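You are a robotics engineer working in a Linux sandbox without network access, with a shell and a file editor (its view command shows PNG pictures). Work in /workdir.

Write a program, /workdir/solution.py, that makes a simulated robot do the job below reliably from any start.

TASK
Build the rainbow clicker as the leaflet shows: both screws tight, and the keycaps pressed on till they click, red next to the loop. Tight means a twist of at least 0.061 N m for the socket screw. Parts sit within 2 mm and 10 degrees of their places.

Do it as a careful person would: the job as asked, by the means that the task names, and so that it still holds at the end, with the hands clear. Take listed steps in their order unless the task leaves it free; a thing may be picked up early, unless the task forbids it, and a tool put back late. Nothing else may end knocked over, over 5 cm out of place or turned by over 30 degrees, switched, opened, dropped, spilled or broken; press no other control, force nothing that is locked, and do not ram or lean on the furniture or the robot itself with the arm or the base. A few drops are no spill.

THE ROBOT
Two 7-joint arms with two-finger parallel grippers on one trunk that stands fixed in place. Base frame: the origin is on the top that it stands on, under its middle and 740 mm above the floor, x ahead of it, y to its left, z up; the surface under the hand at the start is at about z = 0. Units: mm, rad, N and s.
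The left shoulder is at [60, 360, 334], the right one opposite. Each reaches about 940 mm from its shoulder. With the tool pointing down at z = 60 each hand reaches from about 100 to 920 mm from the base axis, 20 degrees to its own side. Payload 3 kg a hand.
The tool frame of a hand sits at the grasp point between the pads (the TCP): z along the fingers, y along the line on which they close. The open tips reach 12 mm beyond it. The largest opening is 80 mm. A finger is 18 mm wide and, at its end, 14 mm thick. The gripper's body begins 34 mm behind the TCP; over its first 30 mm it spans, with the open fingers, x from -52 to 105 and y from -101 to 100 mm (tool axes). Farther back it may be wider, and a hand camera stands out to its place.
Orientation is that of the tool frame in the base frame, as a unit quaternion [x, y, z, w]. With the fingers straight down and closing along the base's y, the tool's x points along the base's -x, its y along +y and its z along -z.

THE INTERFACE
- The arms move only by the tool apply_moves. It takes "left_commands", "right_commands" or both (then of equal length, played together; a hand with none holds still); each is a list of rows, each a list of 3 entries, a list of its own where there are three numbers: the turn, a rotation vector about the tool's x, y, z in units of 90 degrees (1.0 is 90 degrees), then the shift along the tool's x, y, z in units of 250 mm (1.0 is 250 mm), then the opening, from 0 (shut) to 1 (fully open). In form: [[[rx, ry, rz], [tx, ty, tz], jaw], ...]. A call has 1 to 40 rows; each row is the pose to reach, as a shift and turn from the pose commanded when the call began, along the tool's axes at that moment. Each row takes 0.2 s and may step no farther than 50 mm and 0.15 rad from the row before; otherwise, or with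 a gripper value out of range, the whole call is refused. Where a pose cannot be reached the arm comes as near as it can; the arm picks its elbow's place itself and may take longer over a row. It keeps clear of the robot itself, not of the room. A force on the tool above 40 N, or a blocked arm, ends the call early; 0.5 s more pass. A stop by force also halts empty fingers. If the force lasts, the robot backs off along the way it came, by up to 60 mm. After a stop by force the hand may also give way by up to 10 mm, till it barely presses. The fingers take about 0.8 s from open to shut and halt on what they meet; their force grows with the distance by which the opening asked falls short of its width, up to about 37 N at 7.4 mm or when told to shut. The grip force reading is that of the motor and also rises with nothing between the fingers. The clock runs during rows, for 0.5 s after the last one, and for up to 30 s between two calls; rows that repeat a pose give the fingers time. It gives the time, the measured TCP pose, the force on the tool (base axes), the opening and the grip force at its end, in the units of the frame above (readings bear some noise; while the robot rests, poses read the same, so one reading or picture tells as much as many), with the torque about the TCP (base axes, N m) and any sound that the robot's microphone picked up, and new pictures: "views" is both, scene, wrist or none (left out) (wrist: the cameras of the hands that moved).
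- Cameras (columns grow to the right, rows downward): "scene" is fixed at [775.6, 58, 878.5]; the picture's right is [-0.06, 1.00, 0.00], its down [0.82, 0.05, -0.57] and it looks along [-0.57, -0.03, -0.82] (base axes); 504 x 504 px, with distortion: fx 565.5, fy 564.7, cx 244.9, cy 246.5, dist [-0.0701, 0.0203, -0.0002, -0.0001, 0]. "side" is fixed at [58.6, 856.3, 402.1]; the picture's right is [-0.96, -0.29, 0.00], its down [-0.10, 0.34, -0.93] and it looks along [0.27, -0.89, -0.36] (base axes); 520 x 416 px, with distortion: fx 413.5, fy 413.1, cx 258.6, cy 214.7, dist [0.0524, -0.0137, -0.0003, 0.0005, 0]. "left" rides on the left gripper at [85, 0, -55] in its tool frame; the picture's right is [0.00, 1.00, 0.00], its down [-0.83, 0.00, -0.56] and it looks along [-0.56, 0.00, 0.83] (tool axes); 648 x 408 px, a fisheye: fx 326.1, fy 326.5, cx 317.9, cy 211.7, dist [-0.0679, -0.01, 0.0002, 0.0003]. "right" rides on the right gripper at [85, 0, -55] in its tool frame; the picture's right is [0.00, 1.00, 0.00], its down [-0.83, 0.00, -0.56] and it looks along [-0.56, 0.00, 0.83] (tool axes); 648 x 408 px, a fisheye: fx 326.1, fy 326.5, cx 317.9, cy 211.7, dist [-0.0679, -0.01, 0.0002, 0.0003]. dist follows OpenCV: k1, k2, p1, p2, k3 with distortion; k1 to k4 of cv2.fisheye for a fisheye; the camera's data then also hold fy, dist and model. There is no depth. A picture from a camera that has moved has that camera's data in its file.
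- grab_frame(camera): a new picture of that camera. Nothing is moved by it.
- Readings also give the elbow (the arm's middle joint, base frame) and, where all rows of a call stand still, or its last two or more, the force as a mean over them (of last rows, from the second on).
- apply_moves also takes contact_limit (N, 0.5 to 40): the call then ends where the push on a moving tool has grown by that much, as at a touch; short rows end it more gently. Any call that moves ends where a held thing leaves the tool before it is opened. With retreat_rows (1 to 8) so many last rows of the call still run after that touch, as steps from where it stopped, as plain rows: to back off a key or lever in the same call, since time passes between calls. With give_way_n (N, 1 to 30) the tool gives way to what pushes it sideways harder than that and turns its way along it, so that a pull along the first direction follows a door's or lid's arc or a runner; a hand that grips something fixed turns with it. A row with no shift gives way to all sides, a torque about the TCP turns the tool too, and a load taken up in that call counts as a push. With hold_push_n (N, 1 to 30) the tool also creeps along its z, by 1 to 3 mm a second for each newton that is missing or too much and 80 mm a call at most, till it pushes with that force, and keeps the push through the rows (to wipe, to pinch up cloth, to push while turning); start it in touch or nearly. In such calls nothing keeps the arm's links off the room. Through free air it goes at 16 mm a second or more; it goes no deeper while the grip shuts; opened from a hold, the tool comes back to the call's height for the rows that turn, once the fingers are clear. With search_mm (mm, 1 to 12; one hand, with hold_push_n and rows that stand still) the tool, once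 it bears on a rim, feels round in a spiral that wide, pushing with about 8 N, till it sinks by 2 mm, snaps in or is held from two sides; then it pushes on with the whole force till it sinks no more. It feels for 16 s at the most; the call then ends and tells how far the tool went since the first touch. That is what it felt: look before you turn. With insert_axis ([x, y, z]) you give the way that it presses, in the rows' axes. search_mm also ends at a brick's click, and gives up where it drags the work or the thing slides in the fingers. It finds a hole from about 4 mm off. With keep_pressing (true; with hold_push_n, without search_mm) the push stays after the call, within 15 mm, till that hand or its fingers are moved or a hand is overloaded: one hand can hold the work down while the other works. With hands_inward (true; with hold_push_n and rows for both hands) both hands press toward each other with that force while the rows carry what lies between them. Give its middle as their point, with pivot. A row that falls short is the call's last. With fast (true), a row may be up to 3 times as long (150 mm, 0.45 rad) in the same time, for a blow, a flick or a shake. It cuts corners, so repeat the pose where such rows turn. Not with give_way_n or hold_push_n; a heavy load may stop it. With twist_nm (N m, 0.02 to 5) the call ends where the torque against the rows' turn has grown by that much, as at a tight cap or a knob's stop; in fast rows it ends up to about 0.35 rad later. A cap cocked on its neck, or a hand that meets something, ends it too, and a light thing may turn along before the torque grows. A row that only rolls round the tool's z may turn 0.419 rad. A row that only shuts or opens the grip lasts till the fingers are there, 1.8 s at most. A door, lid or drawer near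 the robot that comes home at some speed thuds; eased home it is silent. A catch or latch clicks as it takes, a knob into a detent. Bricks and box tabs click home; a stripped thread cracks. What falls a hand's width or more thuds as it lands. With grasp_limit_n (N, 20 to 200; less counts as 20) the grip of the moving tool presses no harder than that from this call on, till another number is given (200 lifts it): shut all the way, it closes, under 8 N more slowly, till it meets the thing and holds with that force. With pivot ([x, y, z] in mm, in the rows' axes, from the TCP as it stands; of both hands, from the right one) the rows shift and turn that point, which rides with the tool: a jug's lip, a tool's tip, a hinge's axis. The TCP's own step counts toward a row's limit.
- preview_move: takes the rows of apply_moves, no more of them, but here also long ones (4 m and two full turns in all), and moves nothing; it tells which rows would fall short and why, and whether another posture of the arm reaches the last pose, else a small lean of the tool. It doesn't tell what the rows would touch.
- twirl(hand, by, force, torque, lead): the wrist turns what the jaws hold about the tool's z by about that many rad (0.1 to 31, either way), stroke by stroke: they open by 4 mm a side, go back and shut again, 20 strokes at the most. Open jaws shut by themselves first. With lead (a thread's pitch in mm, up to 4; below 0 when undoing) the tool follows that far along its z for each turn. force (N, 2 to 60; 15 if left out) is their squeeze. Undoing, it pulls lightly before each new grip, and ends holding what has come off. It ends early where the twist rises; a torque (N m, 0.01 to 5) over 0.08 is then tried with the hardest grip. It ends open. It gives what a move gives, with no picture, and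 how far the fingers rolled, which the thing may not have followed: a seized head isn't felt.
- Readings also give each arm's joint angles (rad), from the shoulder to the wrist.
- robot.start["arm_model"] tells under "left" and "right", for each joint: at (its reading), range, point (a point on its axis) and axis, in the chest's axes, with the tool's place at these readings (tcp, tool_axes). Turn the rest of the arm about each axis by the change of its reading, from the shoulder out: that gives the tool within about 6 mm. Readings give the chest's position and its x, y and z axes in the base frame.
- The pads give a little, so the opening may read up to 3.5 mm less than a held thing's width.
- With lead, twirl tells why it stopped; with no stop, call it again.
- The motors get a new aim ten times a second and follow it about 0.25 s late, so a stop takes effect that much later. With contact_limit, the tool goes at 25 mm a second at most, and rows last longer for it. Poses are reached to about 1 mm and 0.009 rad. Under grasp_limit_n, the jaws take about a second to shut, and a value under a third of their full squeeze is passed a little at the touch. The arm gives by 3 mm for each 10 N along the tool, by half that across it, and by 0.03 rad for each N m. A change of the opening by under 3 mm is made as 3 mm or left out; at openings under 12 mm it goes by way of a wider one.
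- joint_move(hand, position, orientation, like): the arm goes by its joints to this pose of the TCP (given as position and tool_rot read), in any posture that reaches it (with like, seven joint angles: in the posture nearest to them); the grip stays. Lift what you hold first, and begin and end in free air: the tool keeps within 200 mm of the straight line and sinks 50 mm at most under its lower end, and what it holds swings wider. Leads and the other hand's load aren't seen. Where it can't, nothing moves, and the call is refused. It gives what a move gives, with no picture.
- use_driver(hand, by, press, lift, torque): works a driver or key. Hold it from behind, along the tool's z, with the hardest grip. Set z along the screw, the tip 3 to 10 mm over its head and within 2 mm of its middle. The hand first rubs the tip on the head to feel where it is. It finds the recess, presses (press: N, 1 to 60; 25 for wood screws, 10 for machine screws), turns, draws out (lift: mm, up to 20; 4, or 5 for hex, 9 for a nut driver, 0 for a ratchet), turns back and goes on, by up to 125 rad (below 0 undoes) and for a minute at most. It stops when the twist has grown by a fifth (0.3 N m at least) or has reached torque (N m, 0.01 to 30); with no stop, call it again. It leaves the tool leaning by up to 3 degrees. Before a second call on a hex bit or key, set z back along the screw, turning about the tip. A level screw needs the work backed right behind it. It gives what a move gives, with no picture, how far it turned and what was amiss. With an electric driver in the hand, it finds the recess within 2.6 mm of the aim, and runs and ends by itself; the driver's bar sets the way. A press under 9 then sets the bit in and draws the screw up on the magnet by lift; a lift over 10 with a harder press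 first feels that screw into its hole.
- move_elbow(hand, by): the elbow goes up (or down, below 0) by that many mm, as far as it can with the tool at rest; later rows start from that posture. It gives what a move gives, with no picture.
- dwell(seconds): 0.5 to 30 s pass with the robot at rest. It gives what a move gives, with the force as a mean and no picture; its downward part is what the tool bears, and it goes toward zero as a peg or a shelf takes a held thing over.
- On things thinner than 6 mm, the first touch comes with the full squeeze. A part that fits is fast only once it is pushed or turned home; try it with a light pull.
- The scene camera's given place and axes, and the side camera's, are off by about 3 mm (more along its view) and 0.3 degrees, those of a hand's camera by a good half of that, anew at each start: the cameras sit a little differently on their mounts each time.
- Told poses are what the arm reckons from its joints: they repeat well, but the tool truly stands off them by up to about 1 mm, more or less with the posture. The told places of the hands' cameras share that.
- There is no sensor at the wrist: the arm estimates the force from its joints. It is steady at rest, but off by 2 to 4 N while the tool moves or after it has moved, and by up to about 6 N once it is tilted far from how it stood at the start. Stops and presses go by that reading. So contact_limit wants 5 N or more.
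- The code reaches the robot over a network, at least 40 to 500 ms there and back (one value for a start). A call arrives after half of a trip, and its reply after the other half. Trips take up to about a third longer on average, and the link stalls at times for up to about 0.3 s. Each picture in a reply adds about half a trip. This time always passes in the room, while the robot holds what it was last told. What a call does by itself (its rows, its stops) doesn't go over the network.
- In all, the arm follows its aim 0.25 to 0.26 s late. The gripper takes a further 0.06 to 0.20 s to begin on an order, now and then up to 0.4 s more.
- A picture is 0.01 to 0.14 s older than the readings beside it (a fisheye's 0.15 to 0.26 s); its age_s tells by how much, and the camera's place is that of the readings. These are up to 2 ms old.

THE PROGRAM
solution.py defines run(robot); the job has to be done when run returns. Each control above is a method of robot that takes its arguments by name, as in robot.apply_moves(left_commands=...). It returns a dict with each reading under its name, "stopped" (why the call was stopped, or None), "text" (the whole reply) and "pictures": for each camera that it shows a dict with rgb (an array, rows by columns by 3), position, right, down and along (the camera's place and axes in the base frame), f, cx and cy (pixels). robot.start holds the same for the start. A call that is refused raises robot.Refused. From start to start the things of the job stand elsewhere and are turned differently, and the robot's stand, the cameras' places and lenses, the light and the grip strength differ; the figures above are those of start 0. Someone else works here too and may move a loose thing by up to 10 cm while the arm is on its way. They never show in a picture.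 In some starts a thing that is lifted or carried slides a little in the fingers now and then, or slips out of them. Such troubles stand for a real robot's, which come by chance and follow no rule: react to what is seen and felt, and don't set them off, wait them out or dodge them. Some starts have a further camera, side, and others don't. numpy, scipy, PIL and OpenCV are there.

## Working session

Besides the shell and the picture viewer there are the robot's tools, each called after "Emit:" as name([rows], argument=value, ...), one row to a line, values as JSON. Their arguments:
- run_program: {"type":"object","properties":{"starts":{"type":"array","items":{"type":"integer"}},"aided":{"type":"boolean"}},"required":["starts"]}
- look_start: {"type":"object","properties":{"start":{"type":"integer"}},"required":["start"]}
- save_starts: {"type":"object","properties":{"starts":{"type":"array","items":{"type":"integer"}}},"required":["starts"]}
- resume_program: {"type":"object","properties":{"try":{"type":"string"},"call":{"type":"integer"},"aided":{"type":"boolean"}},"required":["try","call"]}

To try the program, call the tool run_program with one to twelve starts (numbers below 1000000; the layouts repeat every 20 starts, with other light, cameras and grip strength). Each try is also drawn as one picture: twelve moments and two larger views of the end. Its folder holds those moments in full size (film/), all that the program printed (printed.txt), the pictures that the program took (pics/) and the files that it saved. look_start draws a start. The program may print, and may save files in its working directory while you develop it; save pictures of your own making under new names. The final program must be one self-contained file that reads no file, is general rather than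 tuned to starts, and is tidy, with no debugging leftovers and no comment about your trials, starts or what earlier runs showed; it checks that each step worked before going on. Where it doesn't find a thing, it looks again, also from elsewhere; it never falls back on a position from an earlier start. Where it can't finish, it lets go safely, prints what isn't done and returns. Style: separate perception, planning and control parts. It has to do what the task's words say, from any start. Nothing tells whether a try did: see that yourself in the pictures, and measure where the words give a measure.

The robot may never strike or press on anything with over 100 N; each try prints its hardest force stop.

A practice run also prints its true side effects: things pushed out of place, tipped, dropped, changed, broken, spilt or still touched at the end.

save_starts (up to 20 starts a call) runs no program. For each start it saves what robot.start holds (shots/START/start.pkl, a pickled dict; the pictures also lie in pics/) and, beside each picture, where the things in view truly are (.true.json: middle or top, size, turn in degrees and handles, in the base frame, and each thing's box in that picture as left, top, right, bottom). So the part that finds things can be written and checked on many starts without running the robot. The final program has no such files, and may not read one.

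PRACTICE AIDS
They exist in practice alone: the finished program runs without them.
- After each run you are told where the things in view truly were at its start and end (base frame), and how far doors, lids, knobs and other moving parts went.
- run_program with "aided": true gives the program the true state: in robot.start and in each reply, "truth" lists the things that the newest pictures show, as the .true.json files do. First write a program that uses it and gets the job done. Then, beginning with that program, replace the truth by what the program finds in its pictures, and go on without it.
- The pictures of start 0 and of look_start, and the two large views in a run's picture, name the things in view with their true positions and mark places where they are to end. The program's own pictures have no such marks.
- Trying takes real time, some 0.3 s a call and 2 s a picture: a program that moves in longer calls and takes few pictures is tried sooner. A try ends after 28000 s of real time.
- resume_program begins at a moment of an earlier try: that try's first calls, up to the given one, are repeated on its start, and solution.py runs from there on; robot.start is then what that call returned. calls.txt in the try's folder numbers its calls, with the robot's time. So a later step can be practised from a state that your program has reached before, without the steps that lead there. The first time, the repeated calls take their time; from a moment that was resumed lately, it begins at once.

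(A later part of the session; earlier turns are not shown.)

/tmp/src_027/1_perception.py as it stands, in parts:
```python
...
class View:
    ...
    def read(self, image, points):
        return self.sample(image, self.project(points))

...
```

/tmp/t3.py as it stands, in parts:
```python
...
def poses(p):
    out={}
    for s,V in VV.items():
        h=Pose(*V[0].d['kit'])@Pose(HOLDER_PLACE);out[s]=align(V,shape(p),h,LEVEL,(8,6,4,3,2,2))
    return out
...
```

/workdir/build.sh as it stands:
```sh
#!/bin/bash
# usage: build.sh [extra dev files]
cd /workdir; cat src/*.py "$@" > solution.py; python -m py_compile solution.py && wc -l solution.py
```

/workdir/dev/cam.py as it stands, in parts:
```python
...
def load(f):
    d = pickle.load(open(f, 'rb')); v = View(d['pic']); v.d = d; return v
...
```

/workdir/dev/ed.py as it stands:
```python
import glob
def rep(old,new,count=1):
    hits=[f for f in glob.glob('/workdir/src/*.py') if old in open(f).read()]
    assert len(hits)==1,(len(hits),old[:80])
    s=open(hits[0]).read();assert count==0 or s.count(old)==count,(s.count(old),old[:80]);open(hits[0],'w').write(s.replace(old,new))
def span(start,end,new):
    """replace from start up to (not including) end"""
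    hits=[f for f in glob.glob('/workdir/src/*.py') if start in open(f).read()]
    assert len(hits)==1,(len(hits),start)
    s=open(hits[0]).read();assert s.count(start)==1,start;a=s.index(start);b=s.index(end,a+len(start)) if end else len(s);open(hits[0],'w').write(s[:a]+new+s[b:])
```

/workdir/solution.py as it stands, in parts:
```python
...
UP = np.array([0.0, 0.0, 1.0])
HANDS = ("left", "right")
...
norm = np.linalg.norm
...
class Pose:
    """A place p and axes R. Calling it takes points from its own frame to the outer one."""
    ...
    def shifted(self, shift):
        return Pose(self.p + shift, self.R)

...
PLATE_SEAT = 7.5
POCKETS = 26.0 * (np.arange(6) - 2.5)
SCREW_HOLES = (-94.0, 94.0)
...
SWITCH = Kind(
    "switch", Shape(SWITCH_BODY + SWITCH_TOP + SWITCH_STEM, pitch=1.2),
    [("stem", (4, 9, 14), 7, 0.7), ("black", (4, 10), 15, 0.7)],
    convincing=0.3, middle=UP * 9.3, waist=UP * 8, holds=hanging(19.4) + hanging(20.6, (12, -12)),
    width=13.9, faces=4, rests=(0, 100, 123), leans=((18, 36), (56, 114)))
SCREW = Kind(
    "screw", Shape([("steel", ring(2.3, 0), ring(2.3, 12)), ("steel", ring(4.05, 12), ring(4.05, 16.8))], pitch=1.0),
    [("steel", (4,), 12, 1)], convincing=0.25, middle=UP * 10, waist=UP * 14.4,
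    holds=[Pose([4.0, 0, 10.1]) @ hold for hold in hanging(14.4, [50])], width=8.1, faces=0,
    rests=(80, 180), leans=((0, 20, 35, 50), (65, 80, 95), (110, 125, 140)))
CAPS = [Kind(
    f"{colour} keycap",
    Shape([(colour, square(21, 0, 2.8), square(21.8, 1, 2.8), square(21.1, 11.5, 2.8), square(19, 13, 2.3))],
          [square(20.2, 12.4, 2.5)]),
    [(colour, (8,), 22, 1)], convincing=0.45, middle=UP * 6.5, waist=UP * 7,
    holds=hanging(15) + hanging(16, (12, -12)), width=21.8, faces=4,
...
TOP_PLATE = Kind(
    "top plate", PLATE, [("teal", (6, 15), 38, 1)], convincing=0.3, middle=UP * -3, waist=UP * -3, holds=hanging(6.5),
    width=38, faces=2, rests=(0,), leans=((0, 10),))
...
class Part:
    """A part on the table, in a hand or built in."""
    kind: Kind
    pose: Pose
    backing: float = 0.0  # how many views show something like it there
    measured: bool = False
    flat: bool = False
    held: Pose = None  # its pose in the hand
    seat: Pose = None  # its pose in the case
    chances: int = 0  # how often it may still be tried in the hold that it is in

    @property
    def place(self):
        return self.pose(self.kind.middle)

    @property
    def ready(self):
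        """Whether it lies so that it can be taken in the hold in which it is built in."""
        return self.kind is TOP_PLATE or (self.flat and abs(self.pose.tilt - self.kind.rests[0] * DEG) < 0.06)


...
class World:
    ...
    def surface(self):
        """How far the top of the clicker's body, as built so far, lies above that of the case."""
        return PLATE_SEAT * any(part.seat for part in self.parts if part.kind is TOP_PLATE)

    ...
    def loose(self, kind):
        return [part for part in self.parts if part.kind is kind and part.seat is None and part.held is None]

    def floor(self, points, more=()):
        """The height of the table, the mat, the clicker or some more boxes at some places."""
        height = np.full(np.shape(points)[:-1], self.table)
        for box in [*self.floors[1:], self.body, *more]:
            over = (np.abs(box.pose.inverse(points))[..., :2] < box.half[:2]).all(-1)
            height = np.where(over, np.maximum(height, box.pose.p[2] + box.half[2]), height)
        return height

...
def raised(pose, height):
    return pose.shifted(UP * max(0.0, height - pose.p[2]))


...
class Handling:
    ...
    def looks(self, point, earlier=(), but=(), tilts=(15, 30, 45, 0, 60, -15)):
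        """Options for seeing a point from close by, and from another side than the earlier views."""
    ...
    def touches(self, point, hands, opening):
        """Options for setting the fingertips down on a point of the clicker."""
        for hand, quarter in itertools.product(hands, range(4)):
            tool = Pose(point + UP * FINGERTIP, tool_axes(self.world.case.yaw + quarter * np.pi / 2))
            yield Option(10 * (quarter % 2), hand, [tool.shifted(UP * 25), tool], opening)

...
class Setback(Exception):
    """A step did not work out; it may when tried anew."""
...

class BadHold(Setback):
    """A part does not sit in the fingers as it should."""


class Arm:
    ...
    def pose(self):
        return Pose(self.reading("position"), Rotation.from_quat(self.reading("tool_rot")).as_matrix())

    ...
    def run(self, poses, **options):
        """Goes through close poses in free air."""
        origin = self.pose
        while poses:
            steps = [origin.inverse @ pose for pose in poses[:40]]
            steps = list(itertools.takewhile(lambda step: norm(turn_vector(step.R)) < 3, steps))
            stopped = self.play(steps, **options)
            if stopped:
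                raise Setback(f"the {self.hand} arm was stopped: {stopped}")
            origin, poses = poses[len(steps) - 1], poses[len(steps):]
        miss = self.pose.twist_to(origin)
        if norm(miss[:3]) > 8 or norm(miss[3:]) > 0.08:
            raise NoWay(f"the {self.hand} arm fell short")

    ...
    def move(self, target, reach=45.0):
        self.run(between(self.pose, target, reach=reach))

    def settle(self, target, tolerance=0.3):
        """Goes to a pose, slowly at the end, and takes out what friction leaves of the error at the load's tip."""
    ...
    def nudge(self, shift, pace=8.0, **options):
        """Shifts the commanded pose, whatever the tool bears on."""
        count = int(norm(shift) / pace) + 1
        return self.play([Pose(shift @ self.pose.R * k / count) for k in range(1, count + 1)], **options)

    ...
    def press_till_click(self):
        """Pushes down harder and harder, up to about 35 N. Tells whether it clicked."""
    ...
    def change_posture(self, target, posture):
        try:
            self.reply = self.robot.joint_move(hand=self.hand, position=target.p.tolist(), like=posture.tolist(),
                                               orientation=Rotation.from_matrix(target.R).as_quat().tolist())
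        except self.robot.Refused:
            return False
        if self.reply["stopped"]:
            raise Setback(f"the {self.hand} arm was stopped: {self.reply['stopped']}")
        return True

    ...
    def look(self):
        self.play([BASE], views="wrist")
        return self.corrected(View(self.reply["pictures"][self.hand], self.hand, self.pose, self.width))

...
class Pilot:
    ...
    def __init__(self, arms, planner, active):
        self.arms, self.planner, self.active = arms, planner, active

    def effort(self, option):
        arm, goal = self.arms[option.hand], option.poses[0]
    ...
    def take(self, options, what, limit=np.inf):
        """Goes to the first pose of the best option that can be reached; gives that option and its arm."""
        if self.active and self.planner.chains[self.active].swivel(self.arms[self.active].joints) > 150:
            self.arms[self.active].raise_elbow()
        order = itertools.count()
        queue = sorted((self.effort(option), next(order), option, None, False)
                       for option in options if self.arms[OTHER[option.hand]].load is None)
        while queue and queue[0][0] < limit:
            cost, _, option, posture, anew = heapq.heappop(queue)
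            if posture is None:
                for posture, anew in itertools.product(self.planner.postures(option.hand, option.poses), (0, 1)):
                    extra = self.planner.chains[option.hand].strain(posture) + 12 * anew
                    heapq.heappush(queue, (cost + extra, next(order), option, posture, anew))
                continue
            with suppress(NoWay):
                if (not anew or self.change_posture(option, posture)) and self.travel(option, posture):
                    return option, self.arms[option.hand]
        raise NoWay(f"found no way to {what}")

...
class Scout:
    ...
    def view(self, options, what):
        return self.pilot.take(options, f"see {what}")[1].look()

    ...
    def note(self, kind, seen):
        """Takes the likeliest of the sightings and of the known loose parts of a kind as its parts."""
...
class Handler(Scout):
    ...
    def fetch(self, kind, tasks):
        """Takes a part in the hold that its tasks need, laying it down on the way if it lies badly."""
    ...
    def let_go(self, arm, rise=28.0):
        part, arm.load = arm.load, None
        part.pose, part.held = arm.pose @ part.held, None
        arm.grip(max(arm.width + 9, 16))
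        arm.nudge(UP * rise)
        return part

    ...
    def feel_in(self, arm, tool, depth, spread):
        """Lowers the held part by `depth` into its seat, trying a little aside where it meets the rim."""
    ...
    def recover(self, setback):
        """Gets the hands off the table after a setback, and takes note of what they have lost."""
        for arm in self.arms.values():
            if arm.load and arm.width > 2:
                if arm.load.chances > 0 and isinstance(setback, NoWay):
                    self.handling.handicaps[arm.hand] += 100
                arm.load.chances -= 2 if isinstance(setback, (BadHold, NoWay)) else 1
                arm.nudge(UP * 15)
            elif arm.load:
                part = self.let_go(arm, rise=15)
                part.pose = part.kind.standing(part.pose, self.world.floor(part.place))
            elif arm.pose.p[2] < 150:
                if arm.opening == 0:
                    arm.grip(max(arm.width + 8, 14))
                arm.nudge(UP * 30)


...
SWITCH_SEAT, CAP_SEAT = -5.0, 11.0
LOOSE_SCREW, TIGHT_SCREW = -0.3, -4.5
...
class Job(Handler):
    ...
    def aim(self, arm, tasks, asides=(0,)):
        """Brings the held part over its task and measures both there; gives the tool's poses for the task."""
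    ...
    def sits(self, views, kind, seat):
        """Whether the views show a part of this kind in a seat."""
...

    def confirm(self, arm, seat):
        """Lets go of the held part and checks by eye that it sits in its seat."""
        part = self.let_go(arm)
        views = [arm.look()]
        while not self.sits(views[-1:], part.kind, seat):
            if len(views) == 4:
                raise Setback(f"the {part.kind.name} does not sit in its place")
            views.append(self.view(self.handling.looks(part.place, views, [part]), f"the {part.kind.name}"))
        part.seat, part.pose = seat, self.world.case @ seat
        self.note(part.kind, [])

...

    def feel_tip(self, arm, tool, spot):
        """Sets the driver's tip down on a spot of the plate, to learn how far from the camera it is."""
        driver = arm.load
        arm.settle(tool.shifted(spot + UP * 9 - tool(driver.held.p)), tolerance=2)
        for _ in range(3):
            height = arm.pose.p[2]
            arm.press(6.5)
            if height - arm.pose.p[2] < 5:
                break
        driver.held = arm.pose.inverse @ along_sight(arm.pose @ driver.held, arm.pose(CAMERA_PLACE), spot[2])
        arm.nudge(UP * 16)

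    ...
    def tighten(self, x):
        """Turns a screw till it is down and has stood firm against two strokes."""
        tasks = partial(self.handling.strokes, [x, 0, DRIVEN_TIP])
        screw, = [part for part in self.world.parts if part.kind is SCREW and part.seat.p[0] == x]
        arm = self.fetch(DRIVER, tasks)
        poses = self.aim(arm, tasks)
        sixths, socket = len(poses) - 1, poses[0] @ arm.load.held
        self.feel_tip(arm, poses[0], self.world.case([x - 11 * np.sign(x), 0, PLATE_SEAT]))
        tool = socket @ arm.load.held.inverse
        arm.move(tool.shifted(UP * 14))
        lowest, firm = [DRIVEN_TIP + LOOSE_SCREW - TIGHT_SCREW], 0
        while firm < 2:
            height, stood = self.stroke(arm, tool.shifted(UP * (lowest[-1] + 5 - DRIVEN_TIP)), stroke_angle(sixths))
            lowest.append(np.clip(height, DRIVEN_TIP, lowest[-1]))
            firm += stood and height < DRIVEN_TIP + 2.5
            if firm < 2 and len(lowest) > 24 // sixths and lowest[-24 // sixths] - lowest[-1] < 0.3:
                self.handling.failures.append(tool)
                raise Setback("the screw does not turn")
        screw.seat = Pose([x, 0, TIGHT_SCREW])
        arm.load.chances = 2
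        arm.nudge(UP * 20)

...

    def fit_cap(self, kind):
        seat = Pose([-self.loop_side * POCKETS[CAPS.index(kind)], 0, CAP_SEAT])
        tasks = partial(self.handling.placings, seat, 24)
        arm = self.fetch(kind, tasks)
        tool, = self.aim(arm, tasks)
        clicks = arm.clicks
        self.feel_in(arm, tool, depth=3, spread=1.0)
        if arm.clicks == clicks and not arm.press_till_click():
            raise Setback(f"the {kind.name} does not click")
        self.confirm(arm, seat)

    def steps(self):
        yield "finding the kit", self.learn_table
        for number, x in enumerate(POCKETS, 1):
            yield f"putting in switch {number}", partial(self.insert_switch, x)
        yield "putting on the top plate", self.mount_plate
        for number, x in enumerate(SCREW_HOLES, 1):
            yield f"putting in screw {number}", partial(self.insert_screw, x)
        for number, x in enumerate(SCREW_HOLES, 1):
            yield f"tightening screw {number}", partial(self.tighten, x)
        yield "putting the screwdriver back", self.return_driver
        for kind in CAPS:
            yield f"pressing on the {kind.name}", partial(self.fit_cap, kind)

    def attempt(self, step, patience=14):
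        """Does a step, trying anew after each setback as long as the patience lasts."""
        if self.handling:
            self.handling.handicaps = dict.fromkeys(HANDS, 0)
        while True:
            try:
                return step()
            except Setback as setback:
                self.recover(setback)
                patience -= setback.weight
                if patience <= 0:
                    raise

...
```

```bash
cd /workdir && python - <<'E'
import sys;sys.path.insert(0,'dev')
from ed import *
rep('''class BadHold(Setback):''','''class Bump(Setback):
    """An arm has met something on its way."""


class BadHold(Setback):''')
rep('raise Setback(f"the {self.hand} arm was stopped: {stopped}")','raise Bump(f"the {self.hand} arm was stopped: {stopped}")',2)
rep('''raise Setback(f"the {self.hand} arm was stopped: {self.reply['stopped']}")''','''raise Bump(f"the {self.hand} arm was stopped: {self.reply['stopped']}")''')
rep('''        self.arms, self.planner, self.active = arms, planner, active
''','''        self.arms, self.planner, self.active = arms, planner, active
        self.latest = []
''')
rep('''            with suppress(NoWay):
                if (not anew or''','''            with suppress(NoWay):
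                self.latest = option.poses
                if (not anew or''')
rep('''        """Gets the hands off the table after a setback, and takes note of what they have lost."""
''','''        """Gets the hands off the table after a setback, and takes note of what they have lost or run into."""
        if isinstance(setback, Bump) and self.pilot:
            self.handling.failures += self.pilot.latest[:2]
''')
span('    def confirm(self, arm, seat):','    def feel_tip(','''    def confirm(self, part, seat, views):
        """Checks by eye, from up to four sides, that a part sits in a seat, and takes note of it."""
        while not (views and self.sits(views[-1:], part.kind, seat)):
            if len(views) == 4:
                return False
            views.append(self.view(self.handling.looks(part.place, views, [part]), f"the {part.kind.name}"))
        part.seat, part.pose = seat, self.world.case @ seat
        self.note(part.kind, [])
        return True

    def build_in(self, insert, seat, kind):
        """Puts a part in a seat. One that was lost over the seat may sit in it already."""
        for part in self.world.loose(kind):
            if norm((part.pose.p - self.world.case(seat.p))[:2]) < 8 and self.confirm(part, seat, []):
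                return
        arm = insert(kind, seat)
        if not self.confirm(self.let_go(arm), seat, [arm.look()]):
            raise Setback(f"the {kind.name} does not sit in its place")

    def insert_switch(self, kind, seat):
        tasks = partial(self.handling.placings, seat, 28)
        arm = self.fetch(kind, tasks)
        self.feel_in(arm, *self.aim(arm, tasks), depth=5, spread=1.2)
        return arm

    def insert_plate(self, kind, seat):
        tasks = partial(self.handling.placings, seat, 26)
        arm = self.fetch(kind, tasks)
        tool, = self.aim(arm, tasks, (-45, 45))
        arm.move(tool.shifted(UP * 20))
        self.feel_in(arm, tool, depth=5, spread=1.2)
        return arm

    def insert_screw(self, kind, seat):
        """Sets a screw's tip in its hole in the plate, through which it drops when let go."""
        tasks = partial(self.handling.placings, raised(seat, PLATE_SEAT), 12)
        arm = self.fetch(kind, tasks)
        tool, = self.aim(arm, tasks, (10,))
        arm.move(tool.shifted(UP * 12))
        self.feel_in(arm, tool.shifted(-UP * 3), depth=3, spread=0.7)
        return arm

    def insert_cap(self, kind, seat):
        tasks = partial(self.handling.placings, seat, 24)
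        arm = self.fetch(kind, tasks)
        tool, = self.aim(arm, tasks)
        clicks = arm.clicks
        self.feel_in(arm, tool, depth=3, spread=1.0)
        arm.load.clicked = arm.clicks > clicks or arm.press_till_click()
        return arm

    def press_cap(self, kind):
        """Presses a keycap home with the fingertips, unless it has clicked while it was held."""
        cap, = [part for part in self.world.parts if part.kind is kind]
        if not cap.clicked:
            option, arm = self.pilot.take(self.handling.touches(cap.pose(2 * kind.middle), HANDS, 4.0), "press the keycap")
            arm.settle(option.poses[1].shifted(UP * 2), tolerance=1)
            cap.clicked = arm.press_till_click()
            arm.nudge(UP * 25)
        if not cap.clicked:
            raise Setback(f"the {kind.name} does not click")

''')
span('    def steps(self):','    def attempt(','''    def steps(self):
        yield "finding the kit", self.learn_table
        for number, x in enumerate(POCKETS, 1):
            yield f"switch {number}", partial(self.build_in, self.insert_switch, Pose([x, 0, SWITCH_SEAT]), SWITCH)
        yield "the top plate", partial(self.build_in, self.insert_plate, Pose(UP * PLATE_SEAT), TOP_PLATE)
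        for number, x in enumerate(SCREW_HOLES, 1):
            yield f"screw {number}", partial(self.build_in, self.insert_screw, Pose([x, 0, LOOSE_SCREW]), SCREW)
        for number, x in enumerate(SCREW_HOLES, 1):
            yield f"tightening screw {number}", partial(self.tighten, x)
        yield "putting the screwdriver back", self.return_driver
        for kind in CAPS:
            yield f"the {kind.name}", partial(self.fit_cap, kind)

''')
span('    def fit_cap(self, kind):','    def steps(','''    def fit_cap(self, kind):
        """Presses a keycap on; if it has not clicked while it was held, once more with the fingertips."""
        if not self.world.seated(kind):
            self.build_in(self.insert_cap, Pose([-self.loop_side * POCKETS[CAPS.index(kind)], 0, CAP_SEAT]), kind)
        cap, = self.world.seated(kind)
        if not cap.clicked:
            top = cap.pose(2 * kind.middle)
            option, arm = self.pilot.take(self.handling.touches(top, HANDS, 4.0), f"press the {kind.name}")
            arm.settle(option.poses[1].shifted(UP * 2), tolerance=1)
            cap.clicked = arm.press_till_click()
            arm.nudge(UP * 25)
        if not cap.clicked:
            raise Setback(f"the {kind.name} does not click")

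''')
span('    def press_cap(self, kind):','    def feel_tip(','')
rep('''    def floor(self, points, more=()):''','''    def seated(self, kind):
        return [part for part in self.parts if part.kind is kind and part.seat]

    def floor(self, points, more=()):''')
rep('return PLATE_SEAT * any(part.seat for part in self.parts if part.kind is TOP_PLATE)','return PLATE_SEAT * len(self.seated(TOP_PLATE))')
rep('screw, = [part for part in self.world.parts if part.kind is SCREW and part.seat.p[0] == x]','screw, = [part for part in self.world.seated(SCREW) if part.seat.p[0] == x]')
rep('''    chances: int = 0  # how often''','''    clicked: bool = False
    chances: int = 0  # how often''')
E
sed -i "s/getattr(arg, 'name', arg), f\"real/getattr(arg, 'name', arg), f\"real/" dev/hooks.py; ./build.sh dev/hooks.py && python -c "
import ast;ast.parse(open('solution.py').read())" && cat src/1_perception.py
```

```text
2492 solution.py
# ======================================================================================
# Perception: pictures
# ======================================================================================

CAP_COLOURS = ("red", "orange", "yellow", "green", "blue", "purple")
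# Lowest and highest hue (degrees) and least saturation of each paint under white light.
PAINTS = {
    "red": (-20, 7, 0.3), "orange": (9, 24, 0.45), "yellow": (40, 66, 0.32),
    "green": (100, 148, 0.25), "blue": (200, 240, 0.3), "purple": (252, 305, 0.22),
    "teal": (158, 187, 0.25), "stem": (194, 226, 0.33), "wood": (24, 40, 0.24), "handle": (72, 150, 0.3),
}
EDGE_DIRECTIONS = 8


class View:
    """One picture of a hand's fisheye camera."""

    def __init__(self, picture, hand, tool, opening):
        left, _, right = np.linalg.svd(np.column_stack([picture[k] for k in ("right", "down", "along")]))
        self.told = Pose(picture["position"], left @ right)
        self.picture, self.hand, self.tool, self.opening = picture, hand, tool, opening
        self.focal = np.array([picture["f"], picture["fy"]])
        self.centre = np.array([picture["cx"], picture["cy"]])
        self.bend = np.r_[picture["dist"][::-1], 1.0]
        self.correct(np.zeros(6), np.ones(3))

    def correct(self, mount, gains):
        """Starts afresh from the picture, with the camera's true mount and its white balance."""
        for name in ("smooth", "edges"):
            vars(self).pop(name, None)
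        self.camera, self.gains, self.maps = self.told.nudged(mount), np.float32(gains), {}
        self.clear = np.zeros(self.picture["rgb"].shape[:2], np.uint8)
        cv2.circle(self.clear, [int(c) for c in self.centre], int(0.95 * self.focal[0]), 1, -1)
        self.clear[:3] = self.clear[-3:] = 0
        self.cover(finger_boxes(self.tool, self.opening))
        rim = self.project(self.tool(lattice([21], np.linspace(-110, 110, 23), [-31])))
        cv2.fillPoly(self.clear, [np.int32(np.vstack([rim, rim[::-1] + [0, 300]]))], 0)

    def cover(self, boxes):
        """Rules out the pixels that these boxes take up."""
        self.clear = self.uncovered(boxes)

    def uncovered(self, boxes):
        """The clear pixels that these boxes do not take up."""
        mask = self.clear.copy()
        for box in boxes:
            points = box.points(3 if box.half.max() < 30 else 9, box.margin)
            points = points[unit(points - self.camera.p) @ self.camera.R[:, 2] > 0.1]
            if len(points):
                cv2.fillConvexPoly(mask, cv2.convexHull(np.int32(np.round(self.project(points)))), 0)
        return mask

    def project(self, points):
        local = (np.asarray(points, float) - self.camera.p) @ self.camera.R
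        radius = np.hypot(local[..., 0], local[..., 1]) + 1e-12
        angle = np.arctan2(radius, local[..., 2])
        scale = angle * np.polyval(self.bend, np.minimum(angle, 1.5) ** 2) / radius
        return local[..., :2] * scale[..., None] * self.focal + self.centre

    def rays(self, pixels):
        flat = (np.asarray(pixels, float) - self.centre) / self.focal
        angle = bent = norm(flat, axis=-1, keepdims=True) + 1e-12
        for _ in range(8):
            angle = bent / np.polyval(self.bend, angle ** 2)
        return np.concatenate([flat / bent * np.sin(angle), np.cos(angle)], -1) @ self.camera.R.T

    def hit(self, pixels, height):
        rays = self.rays(pixels)
        return self.camera.p + rays * (height - self.camera.p[2]) / np.minimum(rays[..., 2:], -1e-3)

    def scale(self, point):
        """Pixels to the millimetre at a point."""
        return self.focal[0] / norm(point - self.camera.p, axis=-1)

    def sample(self, image, pixels):
        flat = np.float32(pixels).reshape(-1, 2)
        rows = np.resize(flat, (len(flat) // 1024 + 1, 1024, 2))
        values = cv2.remap(image, rows, None, cv2.INTER_LINEAR).reshape(-1, *image.shape[2:])
        return values[:len(flat)].reshape(np.shape(pixels)[:-1] + image.shape[2:])

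    def read(self, image, points):
        return self.sample(image, self.project(points))

    def sees(self, points):
        return self.read(self.clear, points) > 0

    @property
    def rgb(self):
        return np.float32(self.picture["rgb"] * self.gains)

    @cached_property
    def smooth(self):
        return cv2.GaussianBlur(self.rgb, (0, 0), 0.8)

    def glitter(self):
        """How surely each pixel lies in fine detail that is more than grain and runs more than one way."""
        light = cv2.GaussianBlur(self.smooth, (0, 0), 2)
        detail = (self.smooth - light) / (light.mean(2, keepdims=True) + 25)
        dx, dy = cv2.Sobel(detail, -1, 1, 0) / 8, cv2.Sobel(detail, -1, 0, 1) / 8
        xx, yy, xy = (cv2.GaussianBlur((a * b).sum(2), (0, 0), 2) for a, b in ((dx, dx), (dy, dy), (dx, dy)))
        weakest = np.sqrt(np.maximum(0, 0.47 * (xx + yy) - np.hypot((xx - yy) / 2, xy)))
        grain = np.median(weakest[self.clear > 0]) + 0.001
        return ramp(weakest, 1.1 * grain, 2.8 * grain)

    def tint(self, name):
        """How surely each pixel shows a paint, from 0 to 1."""
        hue, saturation, value = cv2.split(cv2.cvtColor(self.smooth, cv2.COLOR_RGB2HSV))
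        if name == "black":
            backdrop = cv2.medianBlur(np.uint8(np.minimum(value, 254)), 81)
            return ramp(value / (backdrop + 1), 0.62, 0.38) * ramp(saturation, 0.6, 0.4)
        if name == "plain":
            return ramp(saturation, 0.42, 0.22)
        if name == "grey":
            return self.tint("plain") * (1 - self.paint("black"))
        if name == "steel":
            return 0.35 + 0.45 * self.glitter()
        low, high, least = PAINTS[name]
        beyond = np.abs(wrap(hue - (low + high) / 2, 360)) - (high - low) / 2
        return ramp(beyond, 2, -2) * ramp(saturation, least - 0.07, least + 0.07) * ramp(saturation * value, 5, 11)

    def paint(self, name):
        """The tint of the clear pixels, kept for the next time."""
        if name not in self.maps:
            self.maps[name] = np.float32(self.tint(name) * self.clear)
        return self.maps[name]

    @cached_property
    def edges(self):
        """For each direction across an edge, how surely each pixel lies on such an edge."""
        light = cv2.GaussianBlur(self.smooth.mean(2), (0, 0), 4) + 25
        dx, dy = (cv2.Sobel(self.smooth, -1, *order) / 8 / light[..., None] for order in ((1, 0), (0, 1)))
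        angles = np.arange(EDGE_DIRECTIONS) * np.pi / EDGE_DIRECTIONS
        slope = np.array([norm(dx * np.float32(np.cos(a)) + dy * np.float32(np.sin(a)), axis=2) for a in angles])
        along = np.roll(slope, EDGE_DIRECTIONS // 2, 0)
        return np.float16((slope - along) / (slope + along + 0.07) * self.clear)


# ======================================================================================
# Perception: shapes and how they are fitted to pictures
# ======================================================================================

def ring(radius, z, sides=16, x=0.0):
    angles = np.arange(sides) * 2 * np.pi / sides
    return np.c_[x + radius * np.cos(angles), radius * np.sin(angles), np.full(sides, z)]


def hexagon(radius, z):
    return ring(radius, z, 6)[:, [1, 0, 2]]


def oblong(length, width, z, corner=0.0, x=0.0):
    signs = np.array([(1, 1), (-1, 1), (-1, -1), (1, -1)])
    angles = (np.arange(4)[:, None] + (np.linspace(0, 1, 4) if corner else 0)) * np.pi / 2
    arcs = corner * np.stack([np.cos(angles), np.sin(angles)], -1)
    flat = ((signs * (np.array([length, width]) / 2 - corner))[:, None] + arcs).reshape(-1, 2)
    return np.c_[flat + [x, 0], np.full(len(flat), z)]


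def square(side, z, corner=0.0, x=0.0):
    return oblong(side, side, z, corner, x)


def walk(loop, pitch):
    """Evenly spaced points on a closed line, and its direction at each."""
    steps = np.roll(loop, -1, 0) - loop
    ends = np.cumsum(norm(steps, axis=1))
    at = np.arange(pitch / 2, ends[-1], pitch)
    index = np.searchsorted(ends, at)
    directions = unit(steps)[index]
    return loop[index] + steps[index] - directions * (ends[index] - at)[:, None], directions


def depth_inside(hull, pixels):
    """How far pixels lie within a convex polygon; below 0 outside."""
    steps = unit(np.roll(hull, -1, 0) - hull)
    inward = np.c_[-steps[:, 1], steps[:, 0]]
    return (pixels @ inward.T - (hull * inward).sum(1)).min(1)


def edge_layers(normals):
    """Which of a view's edge maps goes with each direction across a line."""
    return np.int32(np.round(np.arctan2(normals[:, 1], normals[:, 0]) / np.pi * EDGE_DIRECTIONS)) % EDGE_DIRECTIONS


class Shape:
    """Convex painted solids, in stacks that stand along x, and lines that show on faces turned up."""

    def __init__(self, solids=(), marks=(), pitch=1.5):
        self.solids = [(paint, np.vstack(loops)) for paint, *loops in solids]
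        self.marks = [np.vstack(x) for x in zip(*(walk(loop, pitch) for loop in marks))]
        self.pitch = pitch

    def hulls(self, view, pose):
        """Each solid's paint, outline in its own frame and outline in pixels, nearest first."""
        eye = pose.inverse(view.camera.p)

        def remoteness(solid):
            low, high = solid[1].min(0), solid[1].max(0)
            aside = np.inf if high[0] - low[0] > 50 else abs(round((low[0] + high[0]) / 2) - eye[0])
            return aside, max(low[2] - eye[2], eye[2] - high[2])

        hulls = []
        for paint, corners in sorted(self.solids, key=remoteness):
            pixels = view.project(pose(corners))
            order = cv2.convexHull(np.float32(pixels), returnPoints=False)[:, 0]
            hulls.append((paint, corners[order], pixels[order]))
        return hulls

    def lines(self, view, pose, hulls):
        """The lines that show: paint within, own points, pixels and outward normals of each."""
        found = [(paint, *walk(loop, self.pitch), hulls[:index] + [h for h in hulls[index + 1:] if h[0] == paint])
                 for index, (paint, loop, _) in enumerate(hulls)]
        if self.marks and pose.inverse(view.camera.p)[2] > self.marks[0][:, 2].max():
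            found.append((None, *self.marks, [h for h in hulls if h[1][:, 2].max() > self.marks[0][0, 2] + 0.3]))
        for paint, points, directions, nearer in found:
            pixels = view.project(pose(points))
            for _, _, hull in nearer:
                shown = depth_inside(hull, pixels) < 0.1
                points, directions, pixels = points[shown], directions[shown], pixels[shown]
            if len(points):
                along = unit(view.project(pose(points + 0.1 * directions)) - pixels)
                yield paint, points, pixels, np.c_[along[:, 1], -along[:, 0]]

    def agreement(self, view, pose, shifts=np.zeros((1, 3))):
        """How well the picture bears out the shape at this pose, for each of some small shifts."""
        height, width = view.clear.shape
        moves = np.int32(np.round(view.project(pose.p + shifts) - view.project(pose.p))) @ [1, width]

        def total(image, pixels, layer=0):
            index = np.int32(np.round(pixels)) @ [1, width] + layer * height * width
            return image.ravel().take(index[:, None] + moves, mode="clip").sum(0, dtype=float)

        hulls = self.hulls(view, pose)
        edge = length = fill = area = 0
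        for _, _, pixels, normals in self.lines(view, pose, hulls):
            edge += total(view.edges, pixels, edge_layers(normals))
            length += 0.7 * total(view.clear, pixels) + 0.3 * len(pixels)
        if hulls:
            every = np.vstack([hull for _, _, hull in hulls])
            step = self.pitch * view.scale(pose.p)
            grid = lattice(*[np.arange(low, high, step) for low, high in zip(every.min(0), every.max(0))])
            for paint, _, hull in hulls:
                within = depth_inside(hull, grid) > 0
                fill += total(view.paint(paint), grid[within]) - 0.6 * total(view.clear, grid[within])
                area += within.sum()
                grid = grid[~within]
        return edge / (length + 1e-9) + fill / (area + 1e-9)

    def misfit(self, view, pose, reach):
        """Finds the picture's edges within `reach` pixels of the shape's lines.

        Gives the matched points, the pixels that each moves per mm along the base's axes, the
        pixels that it has to move, and how many points were in sight.
        """
        steps = np.arange(-reach - 2, reach + 2.01, 0.5)
        terms, in_sight = [], 0
        for paint, points, pixels, normals in self.lines(view, pose, self.hulls(view, pose)):
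            scan = pixels[:, None] + normals[:, None] * steps[:, None]
            aside = (normals[:, ::-1] * [1, -1])[:, None]
            colour = sum(view.sample(view.smooth, scan + k * aside) for k in (-1, 0, 1)) / 3
            slope = norm(colour[:, 4:-2] - colour[:, 2:-4], axis=2) / (colour.mean((1, 2))[:, None] + 25)
            before, here, after = slope[:, :-2], slope[:, 1:-1], slope[:, 2:]
            merit = np.sqrt(here) * (here >= before) * (here >= after) * (here > 0.045)
            merit *= np.exp(-0.5 * (steps[4:-4] / reach) ** 2)
            if paint in PAINTS:
                sure = view.sample(view.paint(paint), scan)
                merit *= ramp(sure[:, :-8] - sure[:, 8:], 0.1, 0.7)
            elif paint == "black":
                merit *= colour[:, 5:-3].sum(2) > colour[:, 3:-5].sum(2)
            best = np.arange(len(points)), merit.argmax(1)
            peak = (before[best] - after[best]) / (before[best] - 2 * here[best] + after[best] - 1e-9)
            offset = steps[4:-4][best[1]] + 0.25 * np.clip(peak, -1, 1)
            shown = view.sample(view.clear, scan[:, 1:-1]).all(1)
            in_sight += shown.sum()
            world = pose(points)
            gain = ((view.project(world[:, None] + 0.1 * np.eye(3)) - pixels[:, None]) * normals[:, None]).sum(2)
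            terms.append(np.c_[world, gain * 10, offset][shown & (merit[best] > 0)])
        terms = np.vstack(terms + [np.zeros((0, 7))])
        return terms[:, :3], terms[:, 3:6], terms[:, 6], in_sight


def twist_gains(frame, points, gains):
    """How edge points move in a picture when a frame that carries them is nudged."""
    return np.c_[gains @ frame.R, cross(points - frame.p, gains) @ frame.R]


def robust_weights(offsets, reach):
    return 1 / (1 + (offsets / max(0.5, reach / 3)) ** 2)


# How far a pose may be drawn along and about the base's axes.
FREE = (3, 3, 3, 0.3, 0.3, 0.3)
LEVEL = (3, 3, 0.01, 1e-4, 1e-4, 0.3)


def align(views, shape, pose, slack=FREE, reaches=(3, 3, 2, 2, 1.5), axes=np.eye(3)):
    """Draws a pose onto the edges in the views. `slack` is how far it may be off along and about `axes`."""
    stiffness, moved = np.diag(1 / np.square(slack)), np.zeros(6)
    for reach in reaches:
        frame = Pose(pose.p, axes)
        matrix, pull = stiffness.copy(), -stiffness @ moved
        for view in views:
            points, gains, offsets, _ = shape.misfit(view, pose, reach)
            rows = twist_gains(frame, points, gains)
            weighted = rows.T * robust_weights(offsets, reach)
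            matrix += weighted @ rows
            pull += weighted @ offsets
        twist = np.linalg.solve(matrix, pull)
        pose, moved = frame.nudged(twist) @ frame.inverse @ pose, moved + twist
    return pose


def edge_share(views, shape, pose):
    """The share of the shape's lines in sight that lie on an edge of the picture."""
    misfits = [shape.misfit(view, pose, 2) for view in views]
    return sum((np.abs(m[2]) < 1).sum() for m in misfits) / max(8, sum(m[3] for m in misfits))


def agreement(views, shape, pose, shifts=np.zeros((1, 3))):
    return np.mean([shape.agreement(view, pose, shifts) for view in views], 0)


def search(views, shape, poses, shifts, keep=1):
    """The best few of the poses, each moved by the shift that suits it best."""
    ranked = []
    for pose in poses:
        scores = agreement(views, shape, pose, shifts)
        ranked.append((scores.max(), pose.shifted(shifts[scores.argmax()])))
    return [pose for _, pose in sorted(ranked, key=lambda entry: -entry[0])[:keep]]


def sweep(views, shape, pose, span=12.0):
    """Slides a level shape by up to `span`, and turns it a little, to where its lines lie best on edges."""
    for step, count in ((1.5, int(span / 1.5)), (0.5, 3)):
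        across = step * np.arange(-count, count + 1)
        trials = lattice(across, across, step / 100 * np.arange(-4, 5))
        merits = -1e-3 * norm(trials, axis=1)
        for view in views:
            lines = list(shape.lines(view, pose, shape.hulls(view, pose)))
            points, normals = (np.vstack([line[k] for line in lines]) for k in (1, 3))
            size = 1 + 2 * int(step * view.scale(pose(points)).max() / 2 + 0.3)
            edges = np.array([cv2.dilate(layer, np.ones((size, size))) for layer in np.float32(view.edges)]) * view.clear
            for batch in np.array_split(np.arange(len(trials)), 9):
                moved = points + trials[batch, None] * [1, 1, 0] + trials[batch, None, 2:] * cross(UP, points)
                pixels = np.clip(np.int32(np.round(view.project(pose(moved)))), 0, np.array(edges.shape[:0:-1]) - 1)
                merits[batch] += edges[edge_layers(normals), pixels[..., 1], pixels[..., 0]] @ view.scale(pose(points))
        x, y, angle = trials[merits.argmax()]
        pose = pose.nudged([x, y, 0, 0, 0, angle])
    return pose
```

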